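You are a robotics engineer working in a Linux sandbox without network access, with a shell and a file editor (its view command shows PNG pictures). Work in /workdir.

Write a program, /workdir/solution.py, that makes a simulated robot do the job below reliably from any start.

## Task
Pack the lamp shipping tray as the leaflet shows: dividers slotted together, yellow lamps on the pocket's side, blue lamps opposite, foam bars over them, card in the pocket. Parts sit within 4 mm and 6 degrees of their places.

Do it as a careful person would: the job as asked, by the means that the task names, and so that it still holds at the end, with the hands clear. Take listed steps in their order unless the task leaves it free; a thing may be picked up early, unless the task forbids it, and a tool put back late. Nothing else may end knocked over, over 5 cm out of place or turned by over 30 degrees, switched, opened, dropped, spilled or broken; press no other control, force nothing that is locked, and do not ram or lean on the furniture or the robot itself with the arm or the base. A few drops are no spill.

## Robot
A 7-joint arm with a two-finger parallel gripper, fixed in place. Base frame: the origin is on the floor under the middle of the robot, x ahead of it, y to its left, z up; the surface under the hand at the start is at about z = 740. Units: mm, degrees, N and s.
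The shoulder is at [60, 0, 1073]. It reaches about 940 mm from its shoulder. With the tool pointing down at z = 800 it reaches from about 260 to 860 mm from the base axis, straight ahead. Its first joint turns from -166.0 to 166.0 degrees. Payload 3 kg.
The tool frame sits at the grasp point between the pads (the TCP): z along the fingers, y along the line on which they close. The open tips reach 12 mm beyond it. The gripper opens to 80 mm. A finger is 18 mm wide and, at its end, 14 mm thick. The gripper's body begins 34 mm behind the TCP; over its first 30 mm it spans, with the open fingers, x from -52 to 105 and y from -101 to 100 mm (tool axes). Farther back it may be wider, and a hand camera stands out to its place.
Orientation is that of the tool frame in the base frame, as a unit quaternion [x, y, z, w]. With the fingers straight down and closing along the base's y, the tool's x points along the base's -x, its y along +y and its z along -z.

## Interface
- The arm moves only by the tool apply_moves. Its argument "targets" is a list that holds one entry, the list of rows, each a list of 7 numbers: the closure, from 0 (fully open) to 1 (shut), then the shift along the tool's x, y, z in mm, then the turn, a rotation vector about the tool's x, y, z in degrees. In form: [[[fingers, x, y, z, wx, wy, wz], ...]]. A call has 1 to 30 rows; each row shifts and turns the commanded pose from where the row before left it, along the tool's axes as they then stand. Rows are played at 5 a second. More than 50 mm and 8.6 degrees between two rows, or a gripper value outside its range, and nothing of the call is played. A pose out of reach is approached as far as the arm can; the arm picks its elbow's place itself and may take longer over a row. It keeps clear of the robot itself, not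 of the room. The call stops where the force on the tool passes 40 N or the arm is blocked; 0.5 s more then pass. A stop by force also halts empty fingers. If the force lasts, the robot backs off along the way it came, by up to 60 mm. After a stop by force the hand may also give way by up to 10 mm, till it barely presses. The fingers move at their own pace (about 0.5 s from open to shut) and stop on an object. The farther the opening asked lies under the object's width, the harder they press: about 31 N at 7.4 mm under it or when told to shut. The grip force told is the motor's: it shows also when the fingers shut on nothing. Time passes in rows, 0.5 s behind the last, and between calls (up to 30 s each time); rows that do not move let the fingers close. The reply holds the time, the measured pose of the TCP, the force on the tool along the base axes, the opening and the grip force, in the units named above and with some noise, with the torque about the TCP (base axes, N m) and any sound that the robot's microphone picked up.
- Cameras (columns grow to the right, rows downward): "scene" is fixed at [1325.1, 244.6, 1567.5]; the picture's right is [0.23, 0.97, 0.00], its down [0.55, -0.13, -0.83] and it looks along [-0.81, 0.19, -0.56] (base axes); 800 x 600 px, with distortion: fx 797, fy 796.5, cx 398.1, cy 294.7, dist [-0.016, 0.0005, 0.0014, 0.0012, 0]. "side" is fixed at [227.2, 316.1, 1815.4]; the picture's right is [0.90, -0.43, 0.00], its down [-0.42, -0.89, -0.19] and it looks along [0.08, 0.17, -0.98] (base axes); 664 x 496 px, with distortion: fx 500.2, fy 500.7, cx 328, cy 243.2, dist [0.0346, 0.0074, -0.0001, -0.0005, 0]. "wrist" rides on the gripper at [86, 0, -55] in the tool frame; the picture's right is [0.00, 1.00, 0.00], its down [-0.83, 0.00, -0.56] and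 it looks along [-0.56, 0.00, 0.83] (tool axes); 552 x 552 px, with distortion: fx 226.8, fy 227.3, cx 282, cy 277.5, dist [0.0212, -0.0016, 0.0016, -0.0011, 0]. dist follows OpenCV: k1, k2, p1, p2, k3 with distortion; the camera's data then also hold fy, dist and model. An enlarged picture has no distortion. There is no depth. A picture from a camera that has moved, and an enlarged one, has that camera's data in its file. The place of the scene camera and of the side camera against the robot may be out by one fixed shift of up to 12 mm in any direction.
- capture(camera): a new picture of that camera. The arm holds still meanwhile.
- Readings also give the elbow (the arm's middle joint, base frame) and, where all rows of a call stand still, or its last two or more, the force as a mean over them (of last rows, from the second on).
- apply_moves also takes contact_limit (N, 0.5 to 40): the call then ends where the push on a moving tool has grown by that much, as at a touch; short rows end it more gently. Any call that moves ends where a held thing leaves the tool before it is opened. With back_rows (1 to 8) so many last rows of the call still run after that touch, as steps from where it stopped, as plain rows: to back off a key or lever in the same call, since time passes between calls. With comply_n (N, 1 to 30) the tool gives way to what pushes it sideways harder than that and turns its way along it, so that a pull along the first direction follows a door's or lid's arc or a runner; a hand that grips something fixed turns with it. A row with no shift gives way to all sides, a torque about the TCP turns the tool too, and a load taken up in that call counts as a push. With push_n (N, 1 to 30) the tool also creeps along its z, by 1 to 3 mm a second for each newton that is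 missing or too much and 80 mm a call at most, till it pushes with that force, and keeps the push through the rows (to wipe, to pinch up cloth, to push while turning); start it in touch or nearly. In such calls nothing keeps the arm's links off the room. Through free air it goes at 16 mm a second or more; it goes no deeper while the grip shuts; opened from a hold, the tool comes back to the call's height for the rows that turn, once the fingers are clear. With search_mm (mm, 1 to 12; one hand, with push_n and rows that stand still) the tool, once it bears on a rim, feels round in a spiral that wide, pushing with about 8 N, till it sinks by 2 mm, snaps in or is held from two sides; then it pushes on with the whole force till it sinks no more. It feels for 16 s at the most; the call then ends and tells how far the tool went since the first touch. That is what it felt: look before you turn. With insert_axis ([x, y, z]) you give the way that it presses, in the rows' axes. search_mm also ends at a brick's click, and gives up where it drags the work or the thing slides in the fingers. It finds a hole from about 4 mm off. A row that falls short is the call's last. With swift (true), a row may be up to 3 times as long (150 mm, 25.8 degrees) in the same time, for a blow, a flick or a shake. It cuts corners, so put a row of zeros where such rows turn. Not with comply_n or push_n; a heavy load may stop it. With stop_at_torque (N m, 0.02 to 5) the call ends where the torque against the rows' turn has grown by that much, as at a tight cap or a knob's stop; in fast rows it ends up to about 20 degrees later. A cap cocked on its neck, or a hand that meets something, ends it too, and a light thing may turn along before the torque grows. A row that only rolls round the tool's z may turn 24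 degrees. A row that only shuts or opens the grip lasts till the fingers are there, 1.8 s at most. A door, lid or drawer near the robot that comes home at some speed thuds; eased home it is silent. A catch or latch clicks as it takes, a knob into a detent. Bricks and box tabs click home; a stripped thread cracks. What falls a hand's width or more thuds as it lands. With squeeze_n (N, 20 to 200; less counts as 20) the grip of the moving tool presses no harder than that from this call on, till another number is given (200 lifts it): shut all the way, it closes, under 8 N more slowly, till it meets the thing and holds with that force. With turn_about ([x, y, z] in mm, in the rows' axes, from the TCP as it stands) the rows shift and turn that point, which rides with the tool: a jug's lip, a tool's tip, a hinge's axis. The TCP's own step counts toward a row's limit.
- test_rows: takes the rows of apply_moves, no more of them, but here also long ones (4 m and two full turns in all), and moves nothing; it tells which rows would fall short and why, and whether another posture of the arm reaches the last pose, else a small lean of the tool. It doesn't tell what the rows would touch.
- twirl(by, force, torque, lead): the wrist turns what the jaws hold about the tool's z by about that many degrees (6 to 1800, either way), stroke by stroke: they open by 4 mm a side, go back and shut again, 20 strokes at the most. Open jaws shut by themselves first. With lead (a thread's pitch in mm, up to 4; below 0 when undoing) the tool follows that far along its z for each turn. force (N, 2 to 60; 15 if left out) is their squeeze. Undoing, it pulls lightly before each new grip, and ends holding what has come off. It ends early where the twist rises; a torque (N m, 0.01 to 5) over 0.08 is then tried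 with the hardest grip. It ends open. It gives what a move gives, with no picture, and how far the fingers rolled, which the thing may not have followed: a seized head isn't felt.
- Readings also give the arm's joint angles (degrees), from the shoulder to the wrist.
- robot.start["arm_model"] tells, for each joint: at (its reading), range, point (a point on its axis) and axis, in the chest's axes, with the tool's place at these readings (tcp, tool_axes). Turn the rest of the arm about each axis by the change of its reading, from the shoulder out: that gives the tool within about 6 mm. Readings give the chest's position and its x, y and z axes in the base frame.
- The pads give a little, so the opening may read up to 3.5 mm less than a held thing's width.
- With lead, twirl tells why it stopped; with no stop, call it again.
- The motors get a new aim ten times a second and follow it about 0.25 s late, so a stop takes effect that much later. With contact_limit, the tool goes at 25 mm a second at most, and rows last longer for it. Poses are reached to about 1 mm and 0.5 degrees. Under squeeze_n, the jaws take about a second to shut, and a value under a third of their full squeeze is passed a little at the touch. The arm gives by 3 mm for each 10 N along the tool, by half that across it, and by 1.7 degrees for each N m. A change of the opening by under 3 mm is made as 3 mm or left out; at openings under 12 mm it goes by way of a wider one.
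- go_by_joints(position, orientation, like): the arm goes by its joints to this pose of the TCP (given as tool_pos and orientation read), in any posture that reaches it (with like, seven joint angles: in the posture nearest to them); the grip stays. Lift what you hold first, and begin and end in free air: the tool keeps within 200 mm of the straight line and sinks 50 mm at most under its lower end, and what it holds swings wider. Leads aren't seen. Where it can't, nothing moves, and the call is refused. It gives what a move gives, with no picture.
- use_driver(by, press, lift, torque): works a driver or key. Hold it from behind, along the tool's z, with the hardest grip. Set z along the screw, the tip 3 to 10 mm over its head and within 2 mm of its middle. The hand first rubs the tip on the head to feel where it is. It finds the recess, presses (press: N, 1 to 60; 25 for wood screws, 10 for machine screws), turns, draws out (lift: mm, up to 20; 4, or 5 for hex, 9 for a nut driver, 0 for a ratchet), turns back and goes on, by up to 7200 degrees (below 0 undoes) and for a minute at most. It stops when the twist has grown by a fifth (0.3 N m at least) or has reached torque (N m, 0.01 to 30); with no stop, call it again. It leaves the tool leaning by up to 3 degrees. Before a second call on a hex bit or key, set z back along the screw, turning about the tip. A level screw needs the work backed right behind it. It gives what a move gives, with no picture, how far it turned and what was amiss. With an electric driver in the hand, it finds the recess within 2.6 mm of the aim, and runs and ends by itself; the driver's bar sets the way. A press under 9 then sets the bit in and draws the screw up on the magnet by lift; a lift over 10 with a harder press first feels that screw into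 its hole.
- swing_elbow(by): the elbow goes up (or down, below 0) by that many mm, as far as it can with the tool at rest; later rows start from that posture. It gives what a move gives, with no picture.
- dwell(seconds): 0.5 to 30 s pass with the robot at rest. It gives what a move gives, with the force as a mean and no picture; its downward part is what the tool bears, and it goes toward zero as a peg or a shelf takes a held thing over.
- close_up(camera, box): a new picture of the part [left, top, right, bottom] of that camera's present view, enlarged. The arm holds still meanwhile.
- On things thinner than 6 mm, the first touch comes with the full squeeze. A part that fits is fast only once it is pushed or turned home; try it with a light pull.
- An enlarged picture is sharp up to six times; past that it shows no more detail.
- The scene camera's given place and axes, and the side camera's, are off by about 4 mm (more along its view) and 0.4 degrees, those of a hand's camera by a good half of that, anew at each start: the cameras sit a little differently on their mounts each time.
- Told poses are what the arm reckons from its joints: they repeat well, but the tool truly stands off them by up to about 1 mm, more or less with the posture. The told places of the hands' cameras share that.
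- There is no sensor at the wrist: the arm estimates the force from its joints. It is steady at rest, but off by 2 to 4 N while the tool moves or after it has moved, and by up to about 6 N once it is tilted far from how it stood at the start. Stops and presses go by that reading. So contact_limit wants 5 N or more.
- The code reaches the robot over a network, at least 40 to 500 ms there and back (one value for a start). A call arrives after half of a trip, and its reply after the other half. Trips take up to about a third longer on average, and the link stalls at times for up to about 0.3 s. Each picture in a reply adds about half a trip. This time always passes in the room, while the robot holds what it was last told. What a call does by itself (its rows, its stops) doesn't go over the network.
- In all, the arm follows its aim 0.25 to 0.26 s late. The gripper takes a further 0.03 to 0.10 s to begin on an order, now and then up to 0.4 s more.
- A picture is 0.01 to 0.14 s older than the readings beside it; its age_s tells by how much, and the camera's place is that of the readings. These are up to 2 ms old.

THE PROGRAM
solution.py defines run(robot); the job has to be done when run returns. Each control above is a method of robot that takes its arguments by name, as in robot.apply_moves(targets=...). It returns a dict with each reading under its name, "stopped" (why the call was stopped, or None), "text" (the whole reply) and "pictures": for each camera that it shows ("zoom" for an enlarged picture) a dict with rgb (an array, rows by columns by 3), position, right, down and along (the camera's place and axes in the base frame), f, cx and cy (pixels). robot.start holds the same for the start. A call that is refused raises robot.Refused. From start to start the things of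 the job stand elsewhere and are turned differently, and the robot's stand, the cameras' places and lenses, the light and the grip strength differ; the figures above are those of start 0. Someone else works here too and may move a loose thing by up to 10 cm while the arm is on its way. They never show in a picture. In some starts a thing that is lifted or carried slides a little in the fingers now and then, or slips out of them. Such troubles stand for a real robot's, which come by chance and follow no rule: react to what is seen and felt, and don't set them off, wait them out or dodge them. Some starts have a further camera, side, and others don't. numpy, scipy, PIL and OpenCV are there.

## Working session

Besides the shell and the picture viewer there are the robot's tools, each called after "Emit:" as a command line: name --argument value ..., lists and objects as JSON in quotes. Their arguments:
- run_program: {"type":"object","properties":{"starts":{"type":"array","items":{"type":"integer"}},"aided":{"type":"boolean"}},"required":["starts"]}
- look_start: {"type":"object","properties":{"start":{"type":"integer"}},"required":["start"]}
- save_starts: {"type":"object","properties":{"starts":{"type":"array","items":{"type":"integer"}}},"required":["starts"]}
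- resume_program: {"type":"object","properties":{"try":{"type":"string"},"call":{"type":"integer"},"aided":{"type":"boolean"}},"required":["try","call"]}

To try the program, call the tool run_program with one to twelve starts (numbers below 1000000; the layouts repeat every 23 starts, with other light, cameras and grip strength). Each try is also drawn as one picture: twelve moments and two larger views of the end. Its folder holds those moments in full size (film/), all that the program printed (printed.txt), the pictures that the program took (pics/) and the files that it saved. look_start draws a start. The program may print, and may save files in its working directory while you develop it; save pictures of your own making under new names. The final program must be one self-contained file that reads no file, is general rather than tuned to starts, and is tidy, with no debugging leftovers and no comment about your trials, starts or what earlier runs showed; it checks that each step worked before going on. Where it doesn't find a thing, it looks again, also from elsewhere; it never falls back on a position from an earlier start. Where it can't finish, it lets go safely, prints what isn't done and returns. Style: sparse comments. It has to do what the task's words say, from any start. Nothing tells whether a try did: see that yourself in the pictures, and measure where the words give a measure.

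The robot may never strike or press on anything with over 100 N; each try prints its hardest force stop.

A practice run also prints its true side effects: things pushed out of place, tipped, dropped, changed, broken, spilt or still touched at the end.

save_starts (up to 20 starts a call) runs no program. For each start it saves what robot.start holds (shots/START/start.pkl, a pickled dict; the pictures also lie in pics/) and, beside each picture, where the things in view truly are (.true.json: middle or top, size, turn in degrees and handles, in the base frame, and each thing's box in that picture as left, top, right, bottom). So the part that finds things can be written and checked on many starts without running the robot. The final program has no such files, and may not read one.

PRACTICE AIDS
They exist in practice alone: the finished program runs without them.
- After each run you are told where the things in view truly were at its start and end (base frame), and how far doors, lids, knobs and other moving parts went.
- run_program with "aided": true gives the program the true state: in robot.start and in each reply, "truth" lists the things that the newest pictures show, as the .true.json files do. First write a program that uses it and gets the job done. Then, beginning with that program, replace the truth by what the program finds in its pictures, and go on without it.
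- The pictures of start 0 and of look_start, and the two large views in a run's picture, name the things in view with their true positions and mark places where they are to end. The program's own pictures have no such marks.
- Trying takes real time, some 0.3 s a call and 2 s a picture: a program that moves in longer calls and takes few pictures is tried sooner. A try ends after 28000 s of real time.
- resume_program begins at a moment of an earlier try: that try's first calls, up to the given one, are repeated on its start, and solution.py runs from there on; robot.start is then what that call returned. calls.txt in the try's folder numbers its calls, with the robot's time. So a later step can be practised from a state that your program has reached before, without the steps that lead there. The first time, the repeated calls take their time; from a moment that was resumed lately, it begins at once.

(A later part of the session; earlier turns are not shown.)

View /workdir/v/a.png

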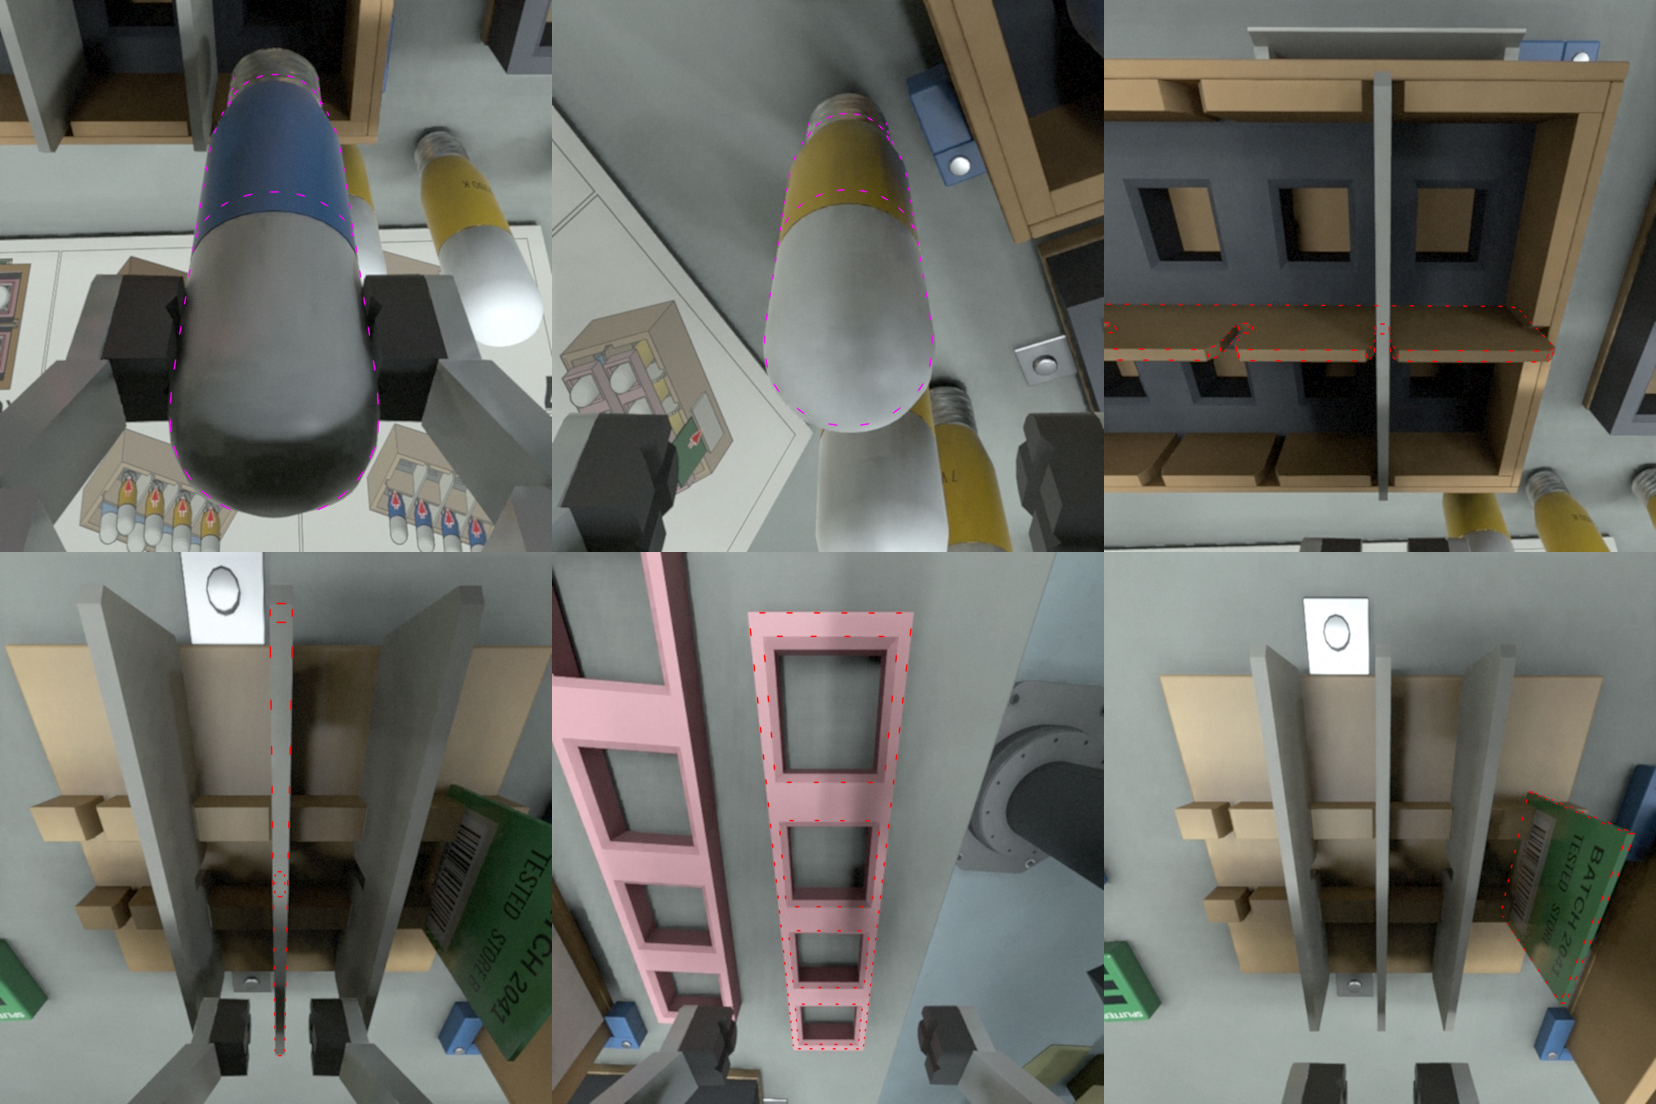

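```bash
cd /workdir; ls -la . src dev; wc -l src/*.py dev/*.py; cat src/a_base.py
```

```text
.:
total 72
drwxr-xr-x  9 agent agent  4096 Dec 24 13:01 .
drwxr-xr-x 22 root  root   4096 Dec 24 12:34 ..
drwxr-xr-x  2 agent agent  4096 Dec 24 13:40 dev
drwxr-xr-x  2 agent agent  4096 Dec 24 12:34 pics
drwxr-xr-x 16 agent agent  4096 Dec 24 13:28 runs
drwxr-xr-x 42 agent agent  4096 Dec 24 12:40 shots
-rw-r--r--  1 agent agent 32967 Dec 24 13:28 solution.py
drwxr-xr-x  2 agent agent  4096 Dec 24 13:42 src
drwxr-xr-x  3 agent agent  4096 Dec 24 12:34 start0
drwxr-xr-x  2 agent agent  4096 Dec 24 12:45 v

dev:
total 96
drwxr-xr-x 2 agent agent 4096 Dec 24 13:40 .
drwxr-xr-x 9 agent agent 4096 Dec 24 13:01 ..
-rw-r--r-- 1 agent agent 9614 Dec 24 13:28 aided_job.py
-rw-r--r-- 1 agent agent 2708 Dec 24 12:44 base.py
-rw-r--r-- 1 agent agent 1078 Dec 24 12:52 cal1.py
-rw-r--r-- 1 agent agent 1222 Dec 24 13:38 cal2.py
-rw-r--r-- 1 agent agent 2115 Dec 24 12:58 col.py
-rw-r--r-- 1 agent agent 1185 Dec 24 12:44 ex1.py
-rw-r--r-- 1 agent agent 1992 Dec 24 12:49 ex2.py
-rw-r--r-- 1 agent agent 2708 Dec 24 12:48 fit0.py
-rw-r--r-- 1 agent agent  176 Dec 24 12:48 fix0.npy
-rw-r--r-- 1 agent agent 1081 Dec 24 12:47 lay.py
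-rw-r--r-- 1 agent agent 1380 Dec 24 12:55 leaf.py
-rw-r--r-- 1 agent agent 2267 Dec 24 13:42 lib.py
-rw-r--r-- 1 agent agent  754 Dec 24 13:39 m1.py
-rw-r--r-- 1 agent agent  118 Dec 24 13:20 mk_aided.sh
-rw-r--r-- 1 agent agent 1164 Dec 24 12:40 mont.py
-rw-r--r-- 1 agent agent 1553 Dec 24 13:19 plantest.py
-rw-r--r-- 1 agent agent  761 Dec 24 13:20 t1.py
-rw-r--r-- 1 agent agent 1073 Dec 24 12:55 tr.py
-rw-r--r-- 1 agent agent 1519 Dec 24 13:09 truthlib.py
-rw-r--r-- 1 agent agent 1976 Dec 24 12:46 util.py

src:
total 56
drwxr-xr-x 2 agent agent  4096 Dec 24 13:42 .
drwxr-xr-x 9 agent agent  4096 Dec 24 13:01 ..
-rw-r--r-- 1 agent agent  2796 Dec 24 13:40 a_base.py
-rw-r--r-- 1 agent agent  4566 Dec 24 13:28 b_arm.py
-rw-r--r-- 1 agent agent 11945 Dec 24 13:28 c_plan.py
-rw-r--r-- 1 agent agent  5556 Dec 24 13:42 d_cam.py
-rw-r--r-- 1 agent agent 12978 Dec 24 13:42 e_fit.py
  108 src/a_base.py
  106 src/b_arm.py
  292 src/c_plan.py
  119 src/d_cam.py
  267 src/e_fit.py
  209 dev/aided_job.py
   57 dev/base.py
   22 dev/cal1.py
   25 dev/cal2.py
   36 dev/col.py
   23 dev/ex1.py
   37 dev/ex2.py
   48 dev/fit0.py
   21 dev/lay.py
   25 dev/leaf.py
   36 dev/lib.py
   16 dev/m1.py
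   22 dev/mont.py
   27 dev/plantest.py
   14 dev/t1.py
   24 dev/tr.py
   37 dev/truthlib.py
   37 dev/util.py
 1608 total
"""Packs the lamp shipping tray in the leaflet's order. Units: mm, degrees, N."""
import functools
import itertools

import cv2
import numpy as np
from scipy.optimize import least_squares
from scipy.spatial import cKDTree
from scipy.spatial.transform import Rotation

X, Y, Z = np.eye(3)

# Length, thickness and height of each part as it sits in the tray.
SIZE = {'long divider': (227, 4, 50), 'short divider': (143, 4, 50),
        'blue lamp': (32, 32, 114), 'yellow lamp': (32, 32, 114),
        'foam bar': (212, 47, 18), 'card': (60, 2, 75)}
LAMPS = ('blue lamp', 'yellow lamp')
PLATES = ('long divider', 'short divider', 'card')

# The tray's frame: origin on the bench under its middle, x along it, the pocket towards -y.
RIM = 70
TRAY_OUTER, TRAY_INNER = (118.5, 76.5), (107.8, 65.8)
GROOVES = (-54, 0, 54)
CELLS = (-81, -27, 27, 81)
PLACES = {'long divider': [(0, 0, 59)],
          'short divider': [(x, 0, 59) for x in GROOVES],
          'blue lamp': [(x, 33, 63) for x in CELLS],
          'yellow lamp': [(x, -33, 63) for x in CELLS],
          'foam bar': [(0, 33, 93), (0, -33, 93)],
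          'card': [(-55, -78.4, 62.5)]}
# How far above its place a part may be let go.
DROP = {'foam bar': 3, 'card': 14}


class Trouble(Exception):
    """A step did not work; the job looks again and retries."""


# ---------------------------------------------------------------- geometry

def pose(p=(0, 0, 0), R=np.eye(3)):
    T = np.eye(4)
    T[:3, :3], T[:3, 3] = R, p
    return T


def shift(x=0., y=0., z=0.):
    return pose((x, y, z))


def turn(axis, degrees=1.):
    return pose(R=Rotation.from_rotvec(np.multiply(axis, degrees), degrees=True).as_matrix())


def inv(T):
    return pose(-T[:3, :3].T @ T[:3, 3], T[:3, :3].T)


def put(T, points):
    return np.asarray(points, float) @ T[:3, :3].T + T[:3, 3]


def unit(v):
    return v / np.maximum(np.linalg.norm(v, axis=-1, keepdims=True), 1e-9)


def wrap(degrees):
    return (degrees + 180) % 360 - 180


def raised(T, dz):
    return shift(z=dz) @ T


def distance(A, B):
    return float(np.linalg.norm(A[:3, 3] - B[:3, 3]))


def angle(u, v):
    return float(np.degrees(np.arccos(np.clip(u @ v, -1, 1))))


def heading(v):
    return float(np.degrees(np.arctan2(v[1], v[0])))


def rotvec(R):
    return Rotation.from_matrix(R).as_rotvec(degrees=True)


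def lattice(*axes):
    return np.array(list(itertools.product(*axes)), float)


def span(a, b, step):
    return np.linspace(a, b, max(2, int(np.ceil(abs(b - a) / step)) + 1))


def corners(size):
    return lattice(*[(-s / 2, s / 2) for s in size])


FINGERS_DOWN = turn(X, 180)


def fingers_down(azimuth, lean=0.):
    """The tool with its x towards the azimuth, then leant about the closing line."""
    return turn(Z, azimuth) @ FINGERS_DOWN @ turn(Y, lean)
```

```bash
cd /workdir; cat src/b_arm.py src/c_plan.py
```

```text
# ---------------------------------------------------------------- the arm

SHOULDER = np.array([60., 0., 1073.])
UPPER_ARM, FOREARM, WRIST_OFFSET, WRIST_TO_TCP = 326.6, 392.8, 88., 207.
FOREARM_BEND = np.radians(12.13)
REACH = 715.
ROLLS = np.radians(np.arange(-200., 111., 2.))


def posture(T):
    """The elbow-up posture for a tool pose, or None if it is out of reach."""
    x, y, z, p = T[:3].T
    out = np.sin(ROLLS)[:, None] * y - np.cos(ROLLS)[:, None] * x
    wrist = p - WRIST_TO_TCP * z - WRIST_OFFSET * out
    d = wrist - SHOULDER
    stretch = np.linalg.norm(d, axis=1)
    s = np.minimum(stretch, UPPER_ARM + FOREARM)
    pitch = np.arccos(d[:, 2] / stretch) + FOREARM_BEND + np.arccos(
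        np.clip((s * s + FOREARM ** 2 - UPPER_ARM ** 2) / (2 * s * FOREARM), -1, 1))
    ahead = unit(d * [1, 1, 0])
    forearm = np.sin(pitch)[:, None] * ahead + np.cos(pitch)[:, None] * Z
    hinge = np.cross(out, z)
    skew = np.sum(hinge * forearm, axis=1)
    found = []
    for k in np.flatnonzero(skew[:-1] * skew[1:] <= 0):
        k += abs(skew[k + 1]) < abs(skew[k])
        side = np.cross(Z, ahead[k])
        twist = heading([hinge[k] @ side, np.cross(side, hinge[k]) @ forearm[k]])
        bend = heading([z @ forearm[k], z @ np.cross(hinge[k], forearm[k])])
        if 250 < stretch[k] < REACH and abs(twist) < 140 and 5 < bend < 170 and d[k, 0] > -400:
            found.append(dict(azimuth=heading(d[k]), twist=twist, roll=np.degrees(ROLLS[k]),
                              stretch=stretch[k], wrist=wrist[k], out=out[k], forearm=forearm[k]))
    return min(found, key=lambda q: abs(q['twist']), default=None)


def lean_and_azimuth(T):
    z = T[:3, 2]
    lean = unit(np.cross(-Z, z)) * angle(-Z, z)
    return lean, heading((turn(-lean) @ T)[:3, 0])


def blend(A, B, step=45., swing=8., ease=False):
    """Poses from A to B in a straight line, turning the way that the last joint allows."""
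    (lean_a, az_a), (lean_b, az_b) = lean_and_azimuth(A), lean_and_azimuth(B)
    sweep = wrap(az_b - az_a)
    if abs(sweep) > 15:
        rest_a, rest_b = (heading(T[:3, 3] - SHOULDER) + 225 for T in (A, B))
        sweep = wrap(az_b - rest_b) - wrap(az_a - rest_a) + wrap(rest_b - rest_a)
    n = int(max(1, np.ceil(distance(A, B) / step),
                np.ceil(np.hypot(sweep, np.linalg.norm(lean_b - lean_a)) / swing)))
    weights = np.r_[.25, .6, np.ones(n - 1), .6, .25] if ease and n > 1 else np.ones(n)
    return [shift(*(A[:3, 3] + t * (B[:3, 3] - A[:3, 3])))
            @ turn(lean_a + t * (lean_b - lean_a)) @ fingers_down(az_a + t * sweep)
            for t in np.cumsum(weights) / weights.sum()]


class Arm:
    def __init__(self, robot):
        self.robot = robot
        self.closure = 0.
        self.read(robot.start)

    def read(self, reply):
        self.T = pose(reply['tool_pos'], Rotation.from_quat(reply['orientation']).as_matrix())
        self.width, self.squeeze = reply['grip_width'], reply['grip_force']
        self.joints = reply['joint angles']
        self.force = np.array(reply['wrist_force'])
        return reply['stopped']

    def play(self, rows, **options):
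        """Plays rows of shift and turn; returns why they stopped early, or None."""
        for k in range(0, len(rows), 30):
            part = [[self.closure, *map(float, row)] for row in rows[k:k + 30]]
            stopped = self.read(self.robot.apply_moves(targets=[part], **options))
            if stopped:
                return stopped
        return None

    def follow(self, poses, **options):
        steps = [inv(A) @ B for A, B in zip([self.T] + poses, poses)]
        return self.play([np.r_[S[:3, 3], rotvec(S[:3, :3])] for S in steps], **options)

    def move(self, goal, step=45., **options):
        return self.follow(blend(self.T, goal, step), **options)

    def feel(self, goal, limit=8., step=4.):
        """A slow move that ends at a touch; tells whether it touched."""
        return self.move(goal, step, contact_limit=limit) is not None

    def settle(self, goal, within=.4):
        for _ in range(3):
            error = rotvec((inv(self.T) @ goal)[:3, :3])
            if distance(self.T, goal) < within and np.linalg.norm(error) < .7 * within:
                break
            if self.move(goal):
                break

    def grip(self, width):
        self.closure = float(np.clip(1 - width / 80, 0, 1))
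        return self.play([np.zeros(6)] * 2)

    def lift_elbow(self):
        if abs(self.joints[2]) > 30 and abs(self.joints[1]) > 12:
            self.read(self.robot.swing_elbow(by=200))


# ---------------------------------------------------------------- room for the hand

def box_points(low, high, step=6.):
    grid = lattice(*[span(a, b, step) for a, b in zip(low, high)])
    return grid[(np.isclose(grid, low) | np.isclose(grid, high)).any(axis=1)]


def ring(radius, z, n=16):
    a = np.arange(n) * 2 * np.pi / n
    return np.stack([radius * np.cos(a), radius * np.sin(a), np.full(n, z)], axis=1)


def skin(kind):
    if kind in LAMPS:
        return np.vstack([ring(16, z) for z in span(-57, 46, 8)] + [ring(13, 52), ring(6, 57)])
    half = np.array(SIZE[kind]) / 2
    return box_points(-half, half)


SKINS = {kind: skin(kind) for kind in SIZE}
TRAY_SKIN = np.vstack([box_points((-118.5, y0, 4), (118.5, y1, RIM))
                       for y0, y1 in ((-76.5, -65.8), (65.8, 76.5))]
                      + [box_points((x0, -66, 4), (x1, 66, RIM))
                         for x0, x1 in ((-118.5, -107.8), (107.8, 118.5))]
                      + [box_points((-92, -86, 20), (-18, -77, 63))]
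                      + [box_points((x - 18, y - 14, 0), (x + 18, y + 14, 16))
                         for x in (-115, 115) for y in (-76, 76)])
ROBOT_STAND = box_points((-200, -120, 690), (165, 220, 745), 20)


def hand_boxes(width):
    boxes = [((-22, -101, -64), (22, 101, -34)), ((-32, -101, -126), (32, 101, -54)),
             ((-52, -20, -92), (0, 20, -41)), ((0, -18, -110), (114, 18, -44)),
             ((-50, -50, -262), (50, 50, -126))]
    h = width / 2
    for x, thick, z0, z1 in ((9, 14, -7, 12), (10, 19, -16, -7), (11, 26, -34, -16)):
        boxes += [((-x, h, z0), (x, h + thick, z1)), ((-x, -h - thick, z0), (x, -h, z1))]
    return np.array(boxes, float)


def box_corners(boxes):
    return np.vstack([lattice(*box.T) for box in boxes])


def own_box(kind):
    return np.array([[-.5], [.5]]) * SIZE[kind]


def gap(points, T, boxes, far=16.):
    """The least distance from the points to the boxes at pose T; below 0 inside them."""
    bounds = put(T, lattice(*zip(boxes.min(axis=(0, 1)) - far, boxes.max(axis=(0, 1)) + far)))
    for k in (2, 0, 1):
        points = points[(points[:, k] > bounds[:, k].min()) & (points[:, k] < bounds[:, k].max())]
    q = put(inv(T), points)
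    d = np.maximum(boxes[:, 0] - q[:, None], q[:, None] - boxes[:, 1])
    inside = np.minimum(d.max(axis=2), 0)
    return float((np.linalg.norm(np.maximum(d, 0), axis=2) + inside).min(initial=far))


class Thing:
    def __init__(self, kind, T):
        self.kind, self.T = kind, T

    @property
    def tilt(self):
        return angle(self.T[:3, 2], Z)

    def points(self):
        return put(self.T, SKINS[self.kind])


class Bench:
    """What is known of the bench: the tray's frame, the parts and all else that stands on it."""

    def __init__(self, T):
        self.T = T
        self.things = []
        self.fixtures = np.zeros((0, 3))
        self.bare = np.zeros((0, 3))
        self.front = -np.inf

    @property
    def top(self):
        return self.T[2, 3]

    def places(self, kind):
        yaw = 90 if kind == 'short divider' else 0
        return [self.T @ shift(*p) @ turn(Z, yaw) for p in PLACES[kind]]

    def sits(self, thing, place, within=3.5, degrees=5.):
        along = angle(thing.T[:3, 0], place[:3, 0]) if thing.kind not in LAMPS else 0
        return (distance(thing.T, place) < within and thing.tilt < degrees
                and min(along, 180 - along) < degrees)

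    def vacant(self, kind):
        return [place for place in self.places(kind)
                if not any(t.kind == kind and self.sits(t, place) for t in self.things)]

    def loose(self, kind):
        return [t for t in self.things
                if t.kind == kind and not any(self.sits(t, place) for place in self.places(kind))]

    def obstacles(self, but=None):
        parts = [self.fixtures, put(self.T, TRAY_SKIN), ROBOT_STAND]
        if np.isfinite(self.front):
            parts.append(put(self.T, lattice(span(-500, 600, 8), [self.front], (0, -15, -30))))
        return np.vstack(parts + [t.points() for t in self.things if t is not but])

    def above_top(self, points):
        """How far the points keep from the bench top, over it or in front of it."""
        q = put(inv(self.T), points)
        return float(np.maximum(q[:, 2], self.front - q[:, 1]).min())


class Room:
    """Judges poses of the hand against everything but the thing that it is to take."""

    def __init__(self, bench, thing=None):
        self.bench, self.points = bench, bench.obstacles(thing)

    def gap(self, T, boxes):
        return min(gap(self.points, T, group) for group in (boxes[:5], boxes[5:]))

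    def clearance(self, T, width):
        boxes = hand_boxes(width)
        tips = self.bench.above_top(put(T, box_corners(boxes[5:7]))) + 8
        return min(self.gap(T, boxes), tips if tips > 8 else -1,
                   self.bench.above_top(put(T, box_corners(boxes[:5]))))

    def price(self, T, width):
        """What speaks against a pose of the hand; infinite if it cannot be taken."""
        q = posture(T)
        if q is None or posture(raised(T, 110)) is None:
            return np.inf
        room = self.clearance(T, width)
        if room < 1.5:
            return np.inf
        return (.4 * max(0, 12 - room) ** 2 + max(0, q['stretch'] - 690)
                + .3 * max(0, abs(q['roll'] + 45) - 115) + .2 * max(0, abs(q['twist']) - 70))

    def route(self, start, goal, width, load=None):
        """Poses that lead up, across and down again, or None."""
        def lowest(T):
            points = put(T, box_corners(hand_boxes(width)))
            if load:
                points = np.vstack([points, put(T @ inv(load[1]), corners(SIZE[load[0]]))])
            return points[:, 2].min()

        def free(T):
            room = self.gap(T, hand_boxes(width))
            if load:
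                room = min(room, gap(self.points, T @ inv(load[1]), own_box(load[0])[None]))
            return room > 8 and posture(T) is not None

        hubs = [put(self.bench.T, (x, y, 0)) for x, y in ((0, -170), (-200, -100), (200, -170))]
        detours = [None, *itertools.product(hubs, (.5, 0, 1))]
        for extra, detour in itertools.product((0, 50, 110, 170), detours):
            height = self.bench.top + CRUISE + extra
            stops = [raised(T, max(0, height - lowest(T))) for T in (start, goal)]
            if detour:
                direct = [stops[0], *blend(*stops)]
                middle = direct[round(detour[1] * (len(direct) - 1))].copy()
                middle[:2, 3] = detour[0][:2]
                stops.insert(1, middle)
            if all(free(T) for P, Q in zip(stops, stops[1:]) for T in blend(P, Q, 25)):
                stops = [start, *stops, goal]
                return [T for P, Q in zip(stops, stops[1:]) if not np.allclose(P, Q, atol=.01)
                        for T in blend(P, Q, ease=True)]
        return None


# ---------------------------------------------------------------- ways to hold the parts

CRUISE = 145


class Hold:
    """The tool's pose in the frame of a part, and the openings that go with it."""

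    def __init__(self, G, width, spare, cost, final=True, shut=0.):
        self.G, self.width, self.cost, self.final, self.shut = G, width, cost, final, shut
        self.approach, self.release = width + 2 * spare, width + (4 if shut else 7)


def holds(kind):
    length, thick, height = SIZE[kind]
    found = []
    if kind in LAMPS:
        leans = (0, 12, 22, 32, 42, -15, -30, -45, 60, 70)
        for lean, depth, spare in itertools.product(leans, (25, 19), (12, 6)):
            G = shift(z=height / 2 - depth) @ fingers_down(0, lean)
            cost = .6 * abs(lean) + 12 - spare + 3 * (25 - depth)
            found.append(Hold(G, thick, spare, cost, abs(lean) < 45))
    elif kind == 'foam bar':
        for x, lean in itertools.product((0, 54, -54), (0, 12, -12, 24)):
            grip = shift(x, 0, height / 2 - 3)
            cost = .3 * abs(x) + .6 * abs(lean)
            found.append(Hold(grip @ fingers_down(0, lean), thick, 7, cost, shut=36))
            found.append(Hold(grip @ fingers_down(90, lean), 20, 6, cost, False, shut=12.5))
    else:
        offsets = {'long divider': (0, 27, 40, 68, 81), 'short divider': (19, 30, 44, 52),
                   'card': (0, 10, 19)}[kind]
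        for x, side, lean in itertools.product(offsets, (1, -1), (0, 12, 24, -12, 36, -24, -36)):
            G = shift(side * x, 0, height / 2 - 3) @ fingers_down(0, lean)
            found.append(Hold(G, thick, 8, .3 * x + .6 * abs(lean)))
    return sorted(found, key=lambda hold: hold.cost)


HOLDS = {kind: holds(kind) for kind in SIZE}


def twins(kind, T):
    """The poses in which a part looks the same as at T."""
    return [T @ turn(Z, a) for a in range(0, 360, 15 if kind in LAMPS else 180)]


def cheapest(room, poses, G, width, near):
    """The best of the part's poses for the hand, and its price."""
    effort = [np.linalg.norm(rotvec((inv(near) @ T @ G)[:3, :3])) / 40 for T in poses]
    best = (np.inf, None)
    for k in np.argsort(effort):
        if effort[k] < best[0]:
            price = effort[k] + room.price(poses[k] @ G, width)
            if price < best[0]:
                best = (price, poses[k])
    return best


class Plan:
    def __init__(self, cost=np.inf, thing=None, hold=None, source=None, target=None):
        self.cost, self.thing, self.hold, self.source, self.target = cost, thing, hold, source, target

    def __bool__(self):
        return self.thing is not None


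def plan_move(bench, thing, targets, near, final=True, under=np.inf):
    """The best way to bring a part to one of the target poses."""
    room, best = Room(bench, thing), Plan(under)
    targets = [T for target in targets for T in twins(thing.kind, target)]
    for hold in HOLDS[thing.kind]:
        if hold.cost >= best.cost:
            break
        if final and not hold.final:
            continue
        cost, source = cheapest(room, twins(thing.kind, thing.T), hold.G, hold.approach, near)
        if hold.cost + cost < best.cost:
            more, target = cheapest(room, targets, hold.G, hold.release, source @ hold.G)
            if hold.cost + cost + more < best.cost:
                best = Plan(hold.cost + cost + more, thing, hold, source, target)
    return best


def plan_packing(bench, thing, near, under=np.inf):
    targets = [raised(T, DROP.get(thing.kind, 0)) for T in bench.vacant(thing.kind)]
    return plan_move(bench, thing, targets, near, under=under)


def thinned(poses, apart=35):
    kept = []
    for T in poses:
        if all(distance(T, K) > apart or T[:3, 0] @ K[:3, 0] < .9 for K in kept):
            kept.append(T)
    return kept


def plan_regrasp(bench, thing, near):
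    """A move to a bare spot from which the part can then be packed."""
    height = SIZE[thing.kind][2]
    others = bench.obstacles(thing)
    bare = cKDTree(bench.bare[:, :2])
    spots = [bench.T @ shift(x, y, height / 2) @ turn(Z, yaw)
             for x, y, yaw in lattice(np.arange(-360, 400, 20), np.arange(-260, 200, 20),
                                      (0,) if thing.kind in LAMPS else (0, 90))]
    foot = lattice(*[span(-s / 2 - 8, s / 2 + 8, 12) for s in SIZE[thing.kind][:2]], [0])
    spots = [T for T in sorted(spots, key=lambda T: distance(T, thing.T))
             if bare.query(put(T, foot)[:, :2])[0].max() < 8
             and gap(others, T, own_box(thing.kind)[None]) > 14]
    real, best, tried = thing.T, Plan(), 0
    for spot in thinned(spots)[:40]:
        thing.T = spot
        then = plan_packing(bench, thing, near, under=60)
        thing.T = real
        first = then and plan_move(bench, thing, [spot], near, final=False)
        if first:
            first.cost += then.cost + distance(spot, real) / 30
            best, tried = min(best, first, key=lambda plan: plan.cost), tried + 1
            if tried == 6:
                break
    return best
```

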